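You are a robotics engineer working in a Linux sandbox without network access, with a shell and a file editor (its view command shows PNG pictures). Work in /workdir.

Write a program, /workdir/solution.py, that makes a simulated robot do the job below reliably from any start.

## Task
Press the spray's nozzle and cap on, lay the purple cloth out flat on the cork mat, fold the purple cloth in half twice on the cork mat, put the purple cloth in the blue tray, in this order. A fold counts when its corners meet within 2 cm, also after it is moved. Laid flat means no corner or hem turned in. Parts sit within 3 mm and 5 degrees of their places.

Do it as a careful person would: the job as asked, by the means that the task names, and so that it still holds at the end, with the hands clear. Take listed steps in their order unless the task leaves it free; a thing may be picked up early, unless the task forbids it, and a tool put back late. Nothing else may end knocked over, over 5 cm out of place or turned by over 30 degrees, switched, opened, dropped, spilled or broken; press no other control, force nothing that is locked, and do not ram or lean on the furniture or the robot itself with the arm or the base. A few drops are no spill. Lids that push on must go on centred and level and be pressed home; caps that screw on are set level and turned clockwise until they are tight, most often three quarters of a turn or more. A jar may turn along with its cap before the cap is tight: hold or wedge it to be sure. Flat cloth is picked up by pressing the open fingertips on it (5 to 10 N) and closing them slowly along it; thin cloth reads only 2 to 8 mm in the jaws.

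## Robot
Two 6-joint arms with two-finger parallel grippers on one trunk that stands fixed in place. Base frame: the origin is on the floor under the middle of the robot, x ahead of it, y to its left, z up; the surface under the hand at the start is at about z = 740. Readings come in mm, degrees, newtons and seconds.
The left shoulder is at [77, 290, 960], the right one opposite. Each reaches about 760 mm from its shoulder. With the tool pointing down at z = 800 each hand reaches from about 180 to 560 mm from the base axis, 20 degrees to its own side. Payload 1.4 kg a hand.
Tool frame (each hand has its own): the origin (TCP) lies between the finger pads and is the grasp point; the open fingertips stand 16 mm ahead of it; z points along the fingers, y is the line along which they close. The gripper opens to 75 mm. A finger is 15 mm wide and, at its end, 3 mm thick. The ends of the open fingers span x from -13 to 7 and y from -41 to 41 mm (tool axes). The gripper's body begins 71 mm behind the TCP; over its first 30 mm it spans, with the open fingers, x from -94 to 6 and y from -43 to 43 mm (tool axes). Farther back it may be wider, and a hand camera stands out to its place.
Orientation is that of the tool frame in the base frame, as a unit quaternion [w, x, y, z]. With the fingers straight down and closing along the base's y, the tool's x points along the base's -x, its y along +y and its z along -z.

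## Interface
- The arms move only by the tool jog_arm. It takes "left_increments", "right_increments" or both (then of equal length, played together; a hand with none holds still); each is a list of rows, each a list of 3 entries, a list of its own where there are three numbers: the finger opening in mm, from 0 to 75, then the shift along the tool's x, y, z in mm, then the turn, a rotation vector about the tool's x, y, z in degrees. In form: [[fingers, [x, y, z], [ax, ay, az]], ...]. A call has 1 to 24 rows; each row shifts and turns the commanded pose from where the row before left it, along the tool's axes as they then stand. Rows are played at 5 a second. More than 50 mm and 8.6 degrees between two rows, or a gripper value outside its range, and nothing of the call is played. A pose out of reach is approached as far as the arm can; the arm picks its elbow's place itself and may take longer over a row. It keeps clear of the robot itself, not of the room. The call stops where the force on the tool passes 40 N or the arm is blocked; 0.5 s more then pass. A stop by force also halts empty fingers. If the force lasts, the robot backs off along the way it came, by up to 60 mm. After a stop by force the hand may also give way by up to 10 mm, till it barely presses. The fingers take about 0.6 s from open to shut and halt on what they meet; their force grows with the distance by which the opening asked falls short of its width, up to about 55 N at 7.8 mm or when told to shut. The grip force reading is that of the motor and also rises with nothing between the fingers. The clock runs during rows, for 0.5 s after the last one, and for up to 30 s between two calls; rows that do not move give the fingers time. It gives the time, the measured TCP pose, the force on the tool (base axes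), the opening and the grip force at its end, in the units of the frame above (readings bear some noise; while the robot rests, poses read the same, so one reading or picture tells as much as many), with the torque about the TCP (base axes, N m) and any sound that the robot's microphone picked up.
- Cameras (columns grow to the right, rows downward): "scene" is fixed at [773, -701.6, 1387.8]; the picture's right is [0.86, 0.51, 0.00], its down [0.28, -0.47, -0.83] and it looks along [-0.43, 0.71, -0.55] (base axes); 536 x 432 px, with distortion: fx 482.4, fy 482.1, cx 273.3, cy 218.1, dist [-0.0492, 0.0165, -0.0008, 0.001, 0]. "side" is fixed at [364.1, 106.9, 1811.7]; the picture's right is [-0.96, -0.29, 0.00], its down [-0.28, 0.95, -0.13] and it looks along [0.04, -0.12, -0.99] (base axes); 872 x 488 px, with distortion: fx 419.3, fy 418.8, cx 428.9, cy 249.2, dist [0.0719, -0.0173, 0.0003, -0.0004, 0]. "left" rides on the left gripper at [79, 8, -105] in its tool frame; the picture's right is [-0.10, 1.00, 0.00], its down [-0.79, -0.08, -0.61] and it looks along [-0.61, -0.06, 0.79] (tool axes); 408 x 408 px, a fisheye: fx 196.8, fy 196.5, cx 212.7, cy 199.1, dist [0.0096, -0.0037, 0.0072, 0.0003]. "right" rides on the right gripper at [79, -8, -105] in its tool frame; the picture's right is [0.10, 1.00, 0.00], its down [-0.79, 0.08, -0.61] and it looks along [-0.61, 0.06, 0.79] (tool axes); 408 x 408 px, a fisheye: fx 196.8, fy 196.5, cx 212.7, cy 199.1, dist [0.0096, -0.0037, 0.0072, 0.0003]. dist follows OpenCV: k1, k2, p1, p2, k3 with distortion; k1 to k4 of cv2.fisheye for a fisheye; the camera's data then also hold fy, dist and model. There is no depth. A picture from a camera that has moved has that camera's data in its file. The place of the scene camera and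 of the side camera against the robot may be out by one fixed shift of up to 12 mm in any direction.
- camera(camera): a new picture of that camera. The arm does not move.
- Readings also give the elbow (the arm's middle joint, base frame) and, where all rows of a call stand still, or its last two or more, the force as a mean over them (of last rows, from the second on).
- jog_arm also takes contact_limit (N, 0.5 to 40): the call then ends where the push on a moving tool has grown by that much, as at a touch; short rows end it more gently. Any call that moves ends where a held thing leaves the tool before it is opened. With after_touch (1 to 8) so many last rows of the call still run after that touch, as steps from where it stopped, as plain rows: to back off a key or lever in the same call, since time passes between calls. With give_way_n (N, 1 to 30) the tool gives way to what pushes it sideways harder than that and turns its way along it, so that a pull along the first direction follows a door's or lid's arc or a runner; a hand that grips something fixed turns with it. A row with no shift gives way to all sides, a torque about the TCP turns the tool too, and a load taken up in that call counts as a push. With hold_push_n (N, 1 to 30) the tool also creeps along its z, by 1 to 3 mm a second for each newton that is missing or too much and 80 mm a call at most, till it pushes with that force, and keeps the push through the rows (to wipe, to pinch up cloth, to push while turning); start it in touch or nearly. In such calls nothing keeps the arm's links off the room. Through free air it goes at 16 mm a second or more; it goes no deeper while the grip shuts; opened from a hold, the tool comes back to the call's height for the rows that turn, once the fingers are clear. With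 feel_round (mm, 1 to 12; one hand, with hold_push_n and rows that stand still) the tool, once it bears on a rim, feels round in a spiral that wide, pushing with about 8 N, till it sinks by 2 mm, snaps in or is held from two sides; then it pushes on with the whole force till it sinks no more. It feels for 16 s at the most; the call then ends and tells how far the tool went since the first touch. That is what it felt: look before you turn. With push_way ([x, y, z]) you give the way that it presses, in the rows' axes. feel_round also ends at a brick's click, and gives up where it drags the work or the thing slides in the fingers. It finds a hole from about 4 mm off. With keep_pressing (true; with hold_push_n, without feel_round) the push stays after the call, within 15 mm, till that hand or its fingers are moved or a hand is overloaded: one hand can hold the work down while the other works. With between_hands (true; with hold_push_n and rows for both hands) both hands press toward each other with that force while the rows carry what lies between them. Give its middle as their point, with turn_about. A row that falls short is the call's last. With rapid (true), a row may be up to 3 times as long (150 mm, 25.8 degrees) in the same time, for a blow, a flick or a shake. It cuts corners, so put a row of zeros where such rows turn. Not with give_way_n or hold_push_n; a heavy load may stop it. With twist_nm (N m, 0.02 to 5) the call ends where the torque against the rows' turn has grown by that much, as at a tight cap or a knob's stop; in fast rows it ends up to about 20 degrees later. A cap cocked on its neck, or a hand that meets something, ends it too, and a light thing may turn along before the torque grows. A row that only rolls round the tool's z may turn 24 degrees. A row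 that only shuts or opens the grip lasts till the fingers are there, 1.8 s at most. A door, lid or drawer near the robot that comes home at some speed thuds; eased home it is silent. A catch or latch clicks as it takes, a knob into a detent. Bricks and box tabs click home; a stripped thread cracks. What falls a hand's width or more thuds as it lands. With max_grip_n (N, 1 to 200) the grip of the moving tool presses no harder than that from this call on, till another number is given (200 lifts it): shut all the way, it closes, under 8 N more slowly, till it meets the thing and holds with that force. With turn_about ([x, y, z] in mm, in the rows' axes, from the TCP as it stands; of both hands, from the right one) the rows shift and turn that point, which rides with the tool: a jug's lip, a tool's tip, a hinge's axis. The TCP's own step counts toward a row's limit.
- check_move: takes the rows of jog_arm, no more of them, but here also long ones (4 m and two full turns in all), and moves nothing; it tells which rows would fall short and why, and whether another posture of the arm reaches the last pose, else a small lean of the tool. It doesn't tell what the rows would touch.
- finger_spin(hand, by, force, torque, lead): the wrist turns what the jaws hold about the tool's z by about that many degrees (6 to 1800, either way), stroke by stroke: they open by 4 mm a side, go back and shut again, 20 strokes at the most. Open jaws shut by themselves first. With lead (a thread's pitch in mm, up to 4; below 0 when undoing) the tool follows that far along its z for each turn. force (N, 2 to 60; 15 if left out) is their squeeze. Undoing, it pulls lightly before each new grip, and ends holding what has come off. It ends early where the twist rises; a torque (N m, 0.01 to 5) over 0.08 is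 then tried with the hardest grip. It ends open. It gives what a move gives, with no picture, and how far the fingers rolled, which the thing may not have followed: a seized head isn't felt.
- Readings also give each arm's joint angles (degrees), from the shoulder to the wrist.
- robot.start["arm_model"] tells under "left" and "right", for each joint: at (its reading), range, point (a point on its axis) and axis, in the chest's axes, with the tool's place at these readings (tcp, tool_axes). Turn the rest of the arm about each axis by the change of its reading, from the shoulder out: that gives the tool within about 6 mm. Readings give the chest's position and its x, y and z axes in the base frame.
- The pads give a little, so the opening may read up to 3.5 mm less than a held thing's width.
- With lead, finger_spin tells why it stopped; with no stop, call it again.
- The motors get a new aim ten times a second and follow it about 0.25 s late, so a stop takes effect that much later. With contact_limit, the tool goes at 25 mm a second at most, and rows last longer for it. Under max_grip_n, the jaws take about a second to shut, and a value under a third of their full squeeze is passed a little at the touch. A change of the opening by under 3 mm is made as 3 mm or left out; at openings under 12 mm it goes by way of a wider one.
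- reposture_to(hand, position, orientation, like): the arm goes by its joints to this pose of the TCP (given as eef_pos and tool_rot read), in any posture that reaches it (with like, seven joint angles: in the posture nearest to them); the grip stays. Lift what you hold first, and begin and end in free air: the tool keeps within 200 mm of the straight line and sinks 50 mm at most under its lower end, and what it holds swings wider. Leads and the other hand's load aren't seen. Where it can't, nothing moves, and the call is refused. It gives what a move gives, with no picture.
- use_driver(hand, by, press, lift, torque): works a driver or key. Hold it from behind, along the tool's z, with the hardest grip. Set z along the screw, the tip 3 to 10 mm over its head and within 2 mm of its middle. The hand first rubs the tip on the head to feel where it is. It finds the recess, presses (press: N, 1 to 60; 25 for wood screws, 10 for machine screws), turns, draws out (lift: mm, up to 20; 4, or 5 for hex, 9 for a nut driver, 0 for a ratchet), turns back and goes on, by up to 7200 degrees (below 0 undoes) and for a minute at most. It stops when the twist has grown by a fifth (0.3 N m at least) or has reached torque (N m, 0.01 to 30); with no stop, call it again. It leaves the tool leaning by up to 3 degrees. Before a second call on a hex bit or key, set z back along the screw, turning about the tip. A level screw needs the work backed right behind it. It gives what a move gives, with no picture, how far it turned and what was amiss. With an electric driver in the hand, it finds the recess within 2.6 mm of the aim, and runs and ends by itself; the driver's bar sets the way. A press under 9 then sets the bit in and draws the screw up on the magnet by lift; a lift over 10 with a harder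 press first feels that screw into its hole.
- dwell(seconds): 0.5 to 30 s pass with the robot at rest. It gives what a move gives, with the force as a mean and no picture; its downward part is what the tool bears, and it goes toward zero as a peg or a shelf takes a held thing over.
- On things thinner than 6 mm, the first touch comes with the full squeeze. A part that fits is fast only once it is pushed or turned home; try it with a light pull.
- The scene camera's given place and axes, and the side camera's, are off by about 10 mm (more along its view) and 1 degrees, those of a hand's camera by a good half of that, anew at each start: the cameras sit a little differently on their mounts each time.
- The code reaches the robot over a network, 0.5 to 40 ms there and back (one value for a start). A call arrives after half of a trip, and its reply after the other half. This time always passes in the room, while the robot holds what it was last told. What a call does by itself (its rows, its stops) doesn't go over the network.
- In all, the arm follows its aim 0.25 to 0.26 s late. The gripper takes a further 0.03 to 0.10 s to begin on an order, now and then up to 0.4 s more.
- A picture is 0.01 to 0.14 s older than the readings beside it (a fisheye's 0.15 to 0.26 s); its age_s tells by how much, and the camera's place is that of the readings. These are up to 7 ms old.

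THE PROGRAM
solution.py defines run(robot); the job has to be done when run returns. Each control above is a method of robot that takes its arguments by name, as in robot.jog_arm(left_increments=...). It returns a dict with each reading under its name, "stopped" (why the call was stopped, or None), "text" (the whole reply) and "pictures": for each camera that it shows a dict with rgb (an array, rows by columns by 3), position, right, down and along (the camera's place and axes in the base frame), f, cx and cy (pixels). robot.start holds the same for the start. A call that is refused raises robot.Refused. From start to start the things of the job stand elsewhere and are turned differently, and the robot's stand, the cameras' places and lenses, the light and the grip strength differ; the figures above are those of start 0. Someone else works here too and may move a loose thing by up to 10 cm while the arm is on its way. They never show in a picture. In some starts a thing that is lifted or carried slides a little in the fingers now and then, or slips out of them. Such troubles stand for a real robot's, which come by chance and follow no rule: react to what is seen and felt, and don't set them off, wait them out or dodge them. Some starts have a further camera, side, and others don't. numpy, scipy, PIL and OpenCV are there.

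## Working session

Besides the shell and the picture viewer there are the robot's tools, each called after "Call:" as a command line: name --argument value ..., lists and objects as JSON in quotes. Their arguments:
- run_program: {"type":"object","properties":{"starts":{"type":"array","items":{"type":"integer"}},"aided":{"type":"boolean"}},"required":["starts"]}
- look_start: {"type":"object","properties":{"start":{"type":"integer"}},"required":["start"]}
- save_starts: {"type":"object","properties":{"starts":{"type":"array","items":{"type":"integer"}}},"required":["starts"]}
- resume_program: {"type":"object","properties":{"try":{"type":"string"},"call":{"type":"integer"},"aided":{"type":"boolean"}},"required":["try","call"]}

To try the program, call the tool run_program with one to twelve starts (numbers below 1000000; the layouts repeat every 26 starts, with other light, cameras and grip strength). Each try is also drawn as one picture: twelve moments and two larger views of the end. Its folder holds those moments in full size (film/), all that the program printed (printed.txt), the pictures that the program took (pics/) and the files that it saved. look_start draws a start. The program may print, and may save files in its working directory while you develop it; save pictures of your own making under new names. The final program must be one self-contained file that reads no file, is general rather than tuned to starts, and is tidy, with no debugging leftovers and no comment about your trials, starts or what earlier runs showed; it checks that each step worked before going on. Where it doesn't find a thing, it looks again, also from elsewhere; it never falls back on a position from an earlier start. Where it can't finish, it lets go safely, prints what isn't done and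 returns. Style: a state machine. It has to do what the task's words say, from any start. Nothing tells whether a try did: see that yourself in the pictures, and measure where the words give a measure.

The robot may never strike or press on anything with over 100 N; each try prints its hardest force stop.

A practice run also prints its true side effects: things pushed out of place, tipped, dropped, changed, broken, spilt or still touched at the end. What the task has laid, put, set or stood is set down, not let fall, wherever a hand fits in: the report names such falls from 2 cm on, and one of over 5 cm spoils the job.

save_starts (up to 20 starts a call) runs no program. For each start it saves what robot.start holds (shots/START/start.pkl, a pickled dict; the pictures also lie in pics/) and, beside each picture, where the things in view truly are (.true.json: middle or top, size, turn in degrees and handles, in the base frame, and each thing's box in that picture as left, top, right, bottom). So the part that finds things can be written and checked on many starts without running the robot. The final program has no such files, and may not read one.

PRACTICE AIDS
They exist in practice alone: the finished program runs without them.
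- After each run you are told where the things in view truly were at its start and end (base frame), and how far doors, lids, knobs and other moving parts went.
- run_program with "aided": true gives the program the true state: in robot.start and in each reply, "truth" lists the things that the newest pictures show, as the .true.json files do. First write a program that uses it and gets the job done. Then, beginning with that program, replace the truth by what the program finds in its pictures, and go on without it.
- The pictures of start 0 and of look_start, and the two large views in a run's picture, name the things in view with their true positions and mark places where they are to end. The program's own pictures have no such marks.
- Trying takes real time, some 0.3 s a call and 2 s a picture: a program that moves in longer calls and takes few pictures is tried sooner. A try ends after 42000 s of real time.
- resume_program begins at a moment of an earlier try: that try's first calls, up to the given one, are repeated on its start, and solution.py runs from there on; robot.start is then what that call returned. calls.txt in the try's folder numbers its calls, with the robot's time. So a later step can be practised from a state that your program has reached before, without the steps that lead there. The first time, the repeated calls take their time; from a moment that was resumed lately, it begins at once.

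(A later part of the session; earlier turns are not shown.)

```bash
cd /workdir; wc -l src/*.py; cat src/fold.py
```

```text
   188 src/arm.py
    42 src/arm0.py
   223 src/calib.py
   281 src/cloth.py
   136 src/clothsee.py
    97 src/dev.py
    14 src/dev0.py
    87 src/exp_base.py
   136 src/exp_classic.py
    27 src/exp_damage.py
    11 src/exp_edge.py
    42 src/exp_fold.py
   104 src/exp_fold2.py
    25 src/exp_fold3.py
    41 src/exp_job.py
    57 src/exp_lift2.py
    25 src/exp_mirror.py
    47 src/exp_mount.py
   124 src/exp_old2.py
    27 src/exp_prim.py
    43 src/exp_rake.py
    26 src/exp_rel.py
    38 src/exp_scoop.py
     7 src/exp_spray.py
    16 src/exp_two.py
   256 src/fold.py
   176 src/fold_crease.py
   228 src/fold_ctx10.py
   176 src/fold_old.py
   208 src/fold_slay.py
   242 src/fold_twohand.py
   306 src/job.py
   301 src/job_crease.py
   302 src/job_ctx10.py
   302 src/job_old.py
   302 src/job_slay.py
   138 src/kin.py
    26 src/main.py
   182 src/parts.py
   156 src/plan.py
   142 src/slay.py
   247 src/spray.py
    70 src/view.py
  5624 total


# ---------------------------------------------------------------- folding and stowing
# For a fold, corners are taken by their edges, led over an arc and laid on the other corners.

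class Hold:
    """A corner of the cloth, from which one edge runs along a way and the other to a side.

    To take it, one finger pins the cloth at some depth while the other rakes the edge that lies across the way toward it."""

    OUTSIDE, INSET = 10.0, 14.0

    def __init__(self, quad, way, side, depth):
        axis = np.abs(unit(quad.ways) @ way).argmax() % 2
        line = unit(quad.ways[axis] - quad.ways[axis + 2])
        self.way = line * np.sign(line @ way)
        self.side = np.cross(UP, self.way) * np.sign(np.cross(UP, self.way) @ side)
        self.corner, self.depth = quad.corners[(quad.corners @ (self.way + self.side)).argmin()], depth

    @property
    def pin(self):
        return self.corner + self.way * self.depth + self.side * self.INSET

    def grid(self, onward, aside):
        """Points on the mat at distances from the corner; rows run along the way."""
        return at_height(self.corner, MAT_Z + 2.0) + onward[:, None, None] * self.way + aside[None, :, None] * self.side

    def sight(self, views, sideways=True):
        """Put the corner where views show it."""
        steps = np.arange(-70.0, 90.0)
        grid = self.grid(steps, steps)
        cloth, ground = (np.max([view.sample(kind(view.image), grid) for view in views], axis=0) for kind in (purple, bare))
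        patches = blobs(ndimage.binary_opening((cloth > 0.5) & (ground < 0.5), iterations=2), 600)
        if not patches:
            raise Failed("the cloth's corner is not to be seen")
        cells = np.argwhere(patches[0])
        tip, edges = cells[cells.sum(1).argmin()], []
        for axis in (0, 1):
            lines = np.arange(tip[1 - axis] + 6, min(tip[1 - axis] + 30, len(steps)))
            edges.append(np.median(patches[0].argmax(axis)[lines]) if len(lines) else tip[axis])
        onward, aside = (tip + edges) / 2.0 + steps[0] - 0.5
        self.corner = self.corner + onward * self.way + aside * self.side * sideways
        tag(views[-1], 'corner'); log('   corner', ints([onward, aside]), at_corner(self))


def rake_postures(holds):
    """Postures with level jaws that close along the holds' ways."""
    tilts = np.arange(-35.0, 56.0, 2.5)
    options = {arm: np.vstack([tool_axes(np.full_like(tilts, heading(hold.way) + turn), tilts) for turn in (-90.0, 90.0)])
               for arm, hold in holds.items()}
    costs = {arm: np.tile((tilts - 12.0) ** 2 / 40.0, 2) + 0.2 * np.abs(wrap(heading(-options[arm][..., 0]) - outward(arm, hold.pin)))
             for arm, hold in holds.items()}
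    spots = {arm: hold.pin - hold.way * hold.depth * 0.7 for arm, hold in holds.items()}
    postures, cost = best_postures(spots, options, costs, (0.0, 60.0))
    if cost > 1000.0:
        raise Failed("the cloth's corners are out of reach")
    return spots, postures


def rake(rig, holds, postures, dip, push):
    """Press the fingertips down, the raking one a dip lower, and shut the jaws toward the pins.

    The hand leads against the finger's friction, and presses less as the jaws come together."""
    def pose(arm, opening, height, ahead=0.0, share=1.0):
        way = holds[arm].way
        axes = from_rotvec(np.cross(way, UP) * np.degrees(share * dip / max(opening, 16.0))) @ postures[arm]
        return tip_pose(holds[arm].pin + way * (ahead - opening / 2.0) + UP * (height - dip / 2.0), axes)

    def command(arm, goal, force):
        give = arm.kin.deflection(arm.q, arm.LINK_GIVE + arm.MOTOR_GIVE) * -force
        (point, axes), (aim, aim_axes) = hovers[arm], arm.aimed
        return goal[0] + aim - point + give[:3], from_rotvec(give[3:]) @ aim_axes @ axes.T @ goal[1]

    first = max(hold.depth + hold.OUTSIDE for hold in holds.values())
    hovers = {arm: pose(arm, first, 14.0) for arm in holds}
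    rig.play({arm: path(arm.aimed, hovers[arm], 15.0) + [None] for arm in holds}, dict.fromkeys(holds, [first]))
    for _ in range(2):
        settle(rig, hovers)
    rows = [(first, height, 0.0, 1.0, push * share) for height, share in zip([7.0] + [2.0] * 5, (0.0, 0.0, 0.5, 1.0, 1.0, 1.0))]
    for k, opening in enumerate(np.linspace(first, SHUT, 10)[1:]):
        share = np.interp(opening, (4.0, 16.0), (0.25, 1.0))
        rows.append((opening, 2.0, 2.0 * min(k + 1, 3) * share, share, push * share))
    rig.play({arm: [command(arm, pose(arm, *row[:4]), row[4]) for row in rows] + [None] * 3 for arm in holds},
             dict.fromkeys(holds, [row[0] for row in rows]), exact=True, max_grip_n=200.0)
    log('   rake', [(arm.side[0], h.depth, yt(postures[arm]), ints(rot(2, -heading(h.way)) @ (tip_of(arm.pose) - h.pin)), arm.width, round(arm.force[2])) for arm, h in holds.items()])


def take(rig, seen, holds, layers=1):
    """Look at corners from close by, take them and lift them a little. A hand that gets nothing tries again, farther in."""
    empty = holds
    for views in (seen.views, [], []):
        spots, postures = rake_postures(empty)
        for arm, view in hover(rig, seen, spots, postures).items():
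            holds[arm].sight(views + [view], bool(views))
        rake(rig, empty, postures, PAR['dips'][layers - 1], PAR['pushes'][layers - 1])
        rise(rig, list(empty), UP * 14.0)
        held('taken', holds)
        empty = {arm: hold for arm, hold in holds.items() if arm not in holding(rig)}
        if not empty:
            return
        for arm, hold in empty.items():
            arm.fingers(30.0, 3)
            hold.depth += 4.0
    raise Failed("the fingers did not get the cloth")


def let_fall(rig, ways, opening=24.0, sweep=22.0, sink=0.0):
    """Open the jaws forward along ways, the front finger sinking by so much at most, and draw them on, which lays the held edges over."""
    def pose(arm, width, onward):
        (point, axes), way = arm.aimed, ways[arm]
        drop = abs(axes[2, 1]) * width
        return point + way * (onward + abs(axes[:, 1] @ way) * width / 2.0) + UP * (max(drop - sink, 0.0) - drop / 2.0), axes

    rows = [(width, 0.0) for width in np.linspace(SHUT, opening, 5)[1:]] + [(opening, sweep * k / 6.0) for k in range(7)]
    rig.play({arm: [pose(arm, *row) for row in rows] for arm in ways}, dict.fromkeys(ways, [row[0] for row in rows]))
    rise(rig, list(ways), UP * 50.0)


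def put_back(rig, arm, hold):
    """Lay a corner down where it was taken."""
    rig.play({arm: path(arm.aimed, tip_pose(hold.pin + UP * 10.0, arm.aimed[1]), 12.0)})
    let_fall(rig, {arm: -hold.way}, 24.0, 0.0)
    lying('put', {arm: hold})


def take_pair(rig, seen, hold):
    """Take two corners that lie on each other with the right hand. The left hand's camera shows if the lower one stays behind."""
    arm = rig.right
    for _ in range(4):
        take(rig, seen, {arm: hold}, 2)
        rise(rig, [arm], UP * 32.0 + hold.way * 8.0)
        glide(rig, {rig.left: (hold.corner + vec(-60.0, 200.0, 190.0), tool_axes(-50.0, 15.0))})
        view, spots = rig.left.glimpse(), hold.grid(np.arange(14.0, 36.0), np.arange(6.0, 26.0))
        cloth, ground = (np.mean(view.sample(kind(view.image), spots) > 0.5) for kind in (purple, bare))
        tag(view, 'under'); log('   under', round(float(cloth), 2), round(float(ground), 2)); held('lifted', {arm: hold})
        if arm in holding(rig) and ground >= cloth:
            return
        put_back(rig, arm, hold)
        hold.depth += 4.0
    raise Failed("the fingers did not get both layers")


def leaning(axes, way, degrees):
    """A posture leaned so that the hand's body leads along a way."""
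    return from_rotvec(np.cross(UP, way) * degrees) @ axes


def fold_away(rig, holds, goals, pull):
    """Draw the cloth nearer by its held near corners, and lay these on the far ones."""
    def go(starts, ends, stages, step=16.0):
        """Stages are shares of the ways from starts to ends, heights and leans."""
        carry(rig, {arm: [starts[arm] + (ends[arm] - starts[arm]) * share + UP * height for share, height, _ in stages] for arm in holds},
              {arm: [leaning(postures[arm], -back, lean) for *_, lean in stages] for arm in holds}, step)

    def ends():
        return {arm: goal.pin - goal.way * PAR['overs'][0] for arm, goal in goals.items()}

    postures = {arm: tool_axes(heading(-arm.axes[:, 0]), 12.0) for arm in holds}
    first = {arm: at_height(tip_of(arm.pose), MAT_Z) for arm in holds}
    back = -sum(hold.way for hold in holds.values()) / 2.0
    level = np.clip(min(point[0] for point in first.values()) - 235.0, 0.0, pull)
    starts, top = {arm: point + back * level for arm, point in first.items()}, max(22.0, np.sqrt((pull - level) * 330.0))
    go(first, starts, [(0.03, 22.0, 0.0), (0.35, 22.0, 0.0), (0.7, 22.0, 0.0), (1.0, 22.0, 0.0), (1.0, top, 0.0)], 14.0)
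    for goal in goals.values():
        goal.corner = goal.corner + back * max(pull - 15.0, 0.0)
    held('pulled', holds); lying('far', goals, False)
    go(starts, ends(), [(0.04, max(35.0, top), 0.0), (0.2, max(70.0, top), 0.0), (0.42, max(115.0, top), 0.0), (0.6, 98.0, 0.0), (0.74, 70.0, 0.0)])
    for arm, goal in goals.items():
        goal.sight([arm.glimpse()])
    height, lean = PAR['hx'], PAR['lean1']
    go(starts, ends(), [(0.9, height + 22.0, lean), (1.0, height, lean)], 10.0)
    settle(rig, {arm: tip_pose(end + UP * height, arm.aimed[1]) for arm, end in ends().items()})
    lying('down', goals, False)
    let_fall(rig, {arm: -goal.way for arm, goal in goals.items()}, sink=6.0)
    lying('laid', goals)


def fold_across(rig, hold, goal):
    """Lay the held end of the once folded cloth on its other end.

    The hand swings wide over the first crease, so that the corner hanging from it comes down in its place.
    A stage is the share of the way, how far aside and how high the hand is, its lean and its added tilt."""
    arm = rig.right
    start, end = at_height(tip_of(arm.pose), MAT_Z), goal.pin - goal.way * PAR['overs'][1]
    first = np.degrees(np.arcsin(-arm.axes[2, 0]))
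    for stages in PAR['arc2']:
        carry(rig, {arm: [start + (end - start) * share + hold.side * aside + UP * height for share, aside, height, _, _ in stages]},
              {arm: [leaning(tool_axes(heading(hold.way) + 90.0, first + tilt), hold.way, lean) for *_, lean, tilt in stages]}, 13.0)
        both('arc', arm, hold, goal)
    settle(rig, {arm: tip_pose(end + UP * stages[-1][2], arm.aimed[1])})
    lying('down', {arm: goal}, False)
    let_fall(rig, {arm: hold.way}, *PAR['fall2'])
    lying('laid', {arm: goal})


def crease_postures(tips, way, tilt, further=()):
    """Postures for pinching at spots with the jaws closing exactly along a way."""
    postures, cost = pinch_postures({arm: (tip, way, *further) for arm, tip in tips.items()}, 3.0, tilt)
    if cost > 1000.0:
        raise Failed("the cloth's middle is out of reach")
    return {arm: rot(2, wrap(2.0 * (heading(way) - heading(axes[:, 1]))) / 2.0) @ axes for arm, axes in postures.items()}


def over_tray(rig, sights):
    """Views by the left hand's camera from places (x, y from the mat's middle) and yaws, one after the other."""
    for x, y, yaw in sights:
        pose = vec(min(rig.mat.centre[0], 500.0) + x, rig.mat.centre[1] + y, 1000.0), tool_axes(yaw, 35.0)
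        glide(rig, {rig.left: pose, rig.right: home(rig.right)}, {rig.left: [OPEN]})
        yield rig.left.look()


def find_tray(rig):
    """Place the tray by the left hand's camera and the fixed ones, from as many places as it takes."""
    views = [view for view in map(rig.look, rig.fixed) if view.placed]
    for view in over_tray(rig, [(0.0, 260.0, 15.0), (-60.0, 300.0, 0.0), (20.0, 150.0, 40.0)]):
        views.append(view)
        tray = Tray.find([view], rig.mat) or Tray.find(views, rig.mat)
        if tray is not None:
            return tray
    raise Failed("the tray is not to be seen")


def pinch_crease(rig, seen, arm, facing):
    """Take the twice folded cloth by its last crease, which faces about a way. Returns the way that it faces.

    One finger pins the cloth while the other rakes the crease toward it."""
    quad, inside, outside = Quad(seen), 24.0, 12.0
    side = (np.cross(quad.ways, UP) @ facing).argmax()
    way, middle = unit(np.cross(quad.ways[side], UP)), quad.corners[side] + quad.ways[side] / 2.0 + PAR['g3'] * unit(quad.ways[side])
    tips = {arm: seen.points[norm(seen.points - middle).argmin()] - way * (inside - outside) / 2.0}
    postures = {arm: tool_axes(heading(way) - 90.0, 25.0)}
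    if strain(arm, *tip_pose(tips[arm], postures[arm])) > 1000.0:
        postures = crease_postures(tips, way, 25.0)
    hover(rig, seen, tips, postures)
    lower(rig, tips, postures, inside + outside, 22.0, 2)
    stroke(rig, {arm: -way * (inside + outside) / 2.0}, (inside + outside, SHUT), 8.0)
    check_grip(rig, [arm], inside + outside)
    rel('rake', [arm], way, postures[arm])
    return way


def tow(rig, arm, way):
    """Draw the folded cloth, low and crease first, over the tray's near side rim, and lay it down inside."""
    lane, middle = rig.tray.axes[:, 1], rig.tray.centre - rig.tray.axes[:, 0] * 10.0
    start, rim = tip_of(arm.aimed), middle - lane * 90.0
    t = np.linspace(0.0, 1.0, 9)[1:, None]
    curve = (1 - t) ** 3 * start + 3 * t * (1 - t) ** 2 * (start + way * 15.0) + 3 * t ** 2 * (1 - t) * (rim - lane * 70.0) + t ** 3 * rim
    points = [at_height(point, MAT_Z + 58.0) for point in curve]
    points += [middle + lane * onward + UP * height for onward, height in ((-40.0, 58.0), (10.0, 50.0), (45.0, 30.0), (66.0, 14.0))]
    yaws = ndimage.gaussian_filter1d(heading(np.vstack([way, np.diff([start] + points, axis=0)])) - 90.0, 1.5, mode="nearest")[1:]
    wishes = [tool_axes(0.7 * yaw, np.clip((norm((point - arm.kin.base)[:2]) - 470.0) / 4.2, 25.0, 52.0)) for point, yaw in zip(points, yaws)]
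    for part in (slice(0, 4), slice(4, 8), slice(8, 12)):
        carry(rig, {arm: points[part]}, {arm: wishes[part]}, 14.0)
        rel('tow', [arm], lane, wishes[part][-1])
    arm.play([None] * 3, [8.0, 16.0, 24.0])
    rise(rig, [arm], UP * 60.0)
```

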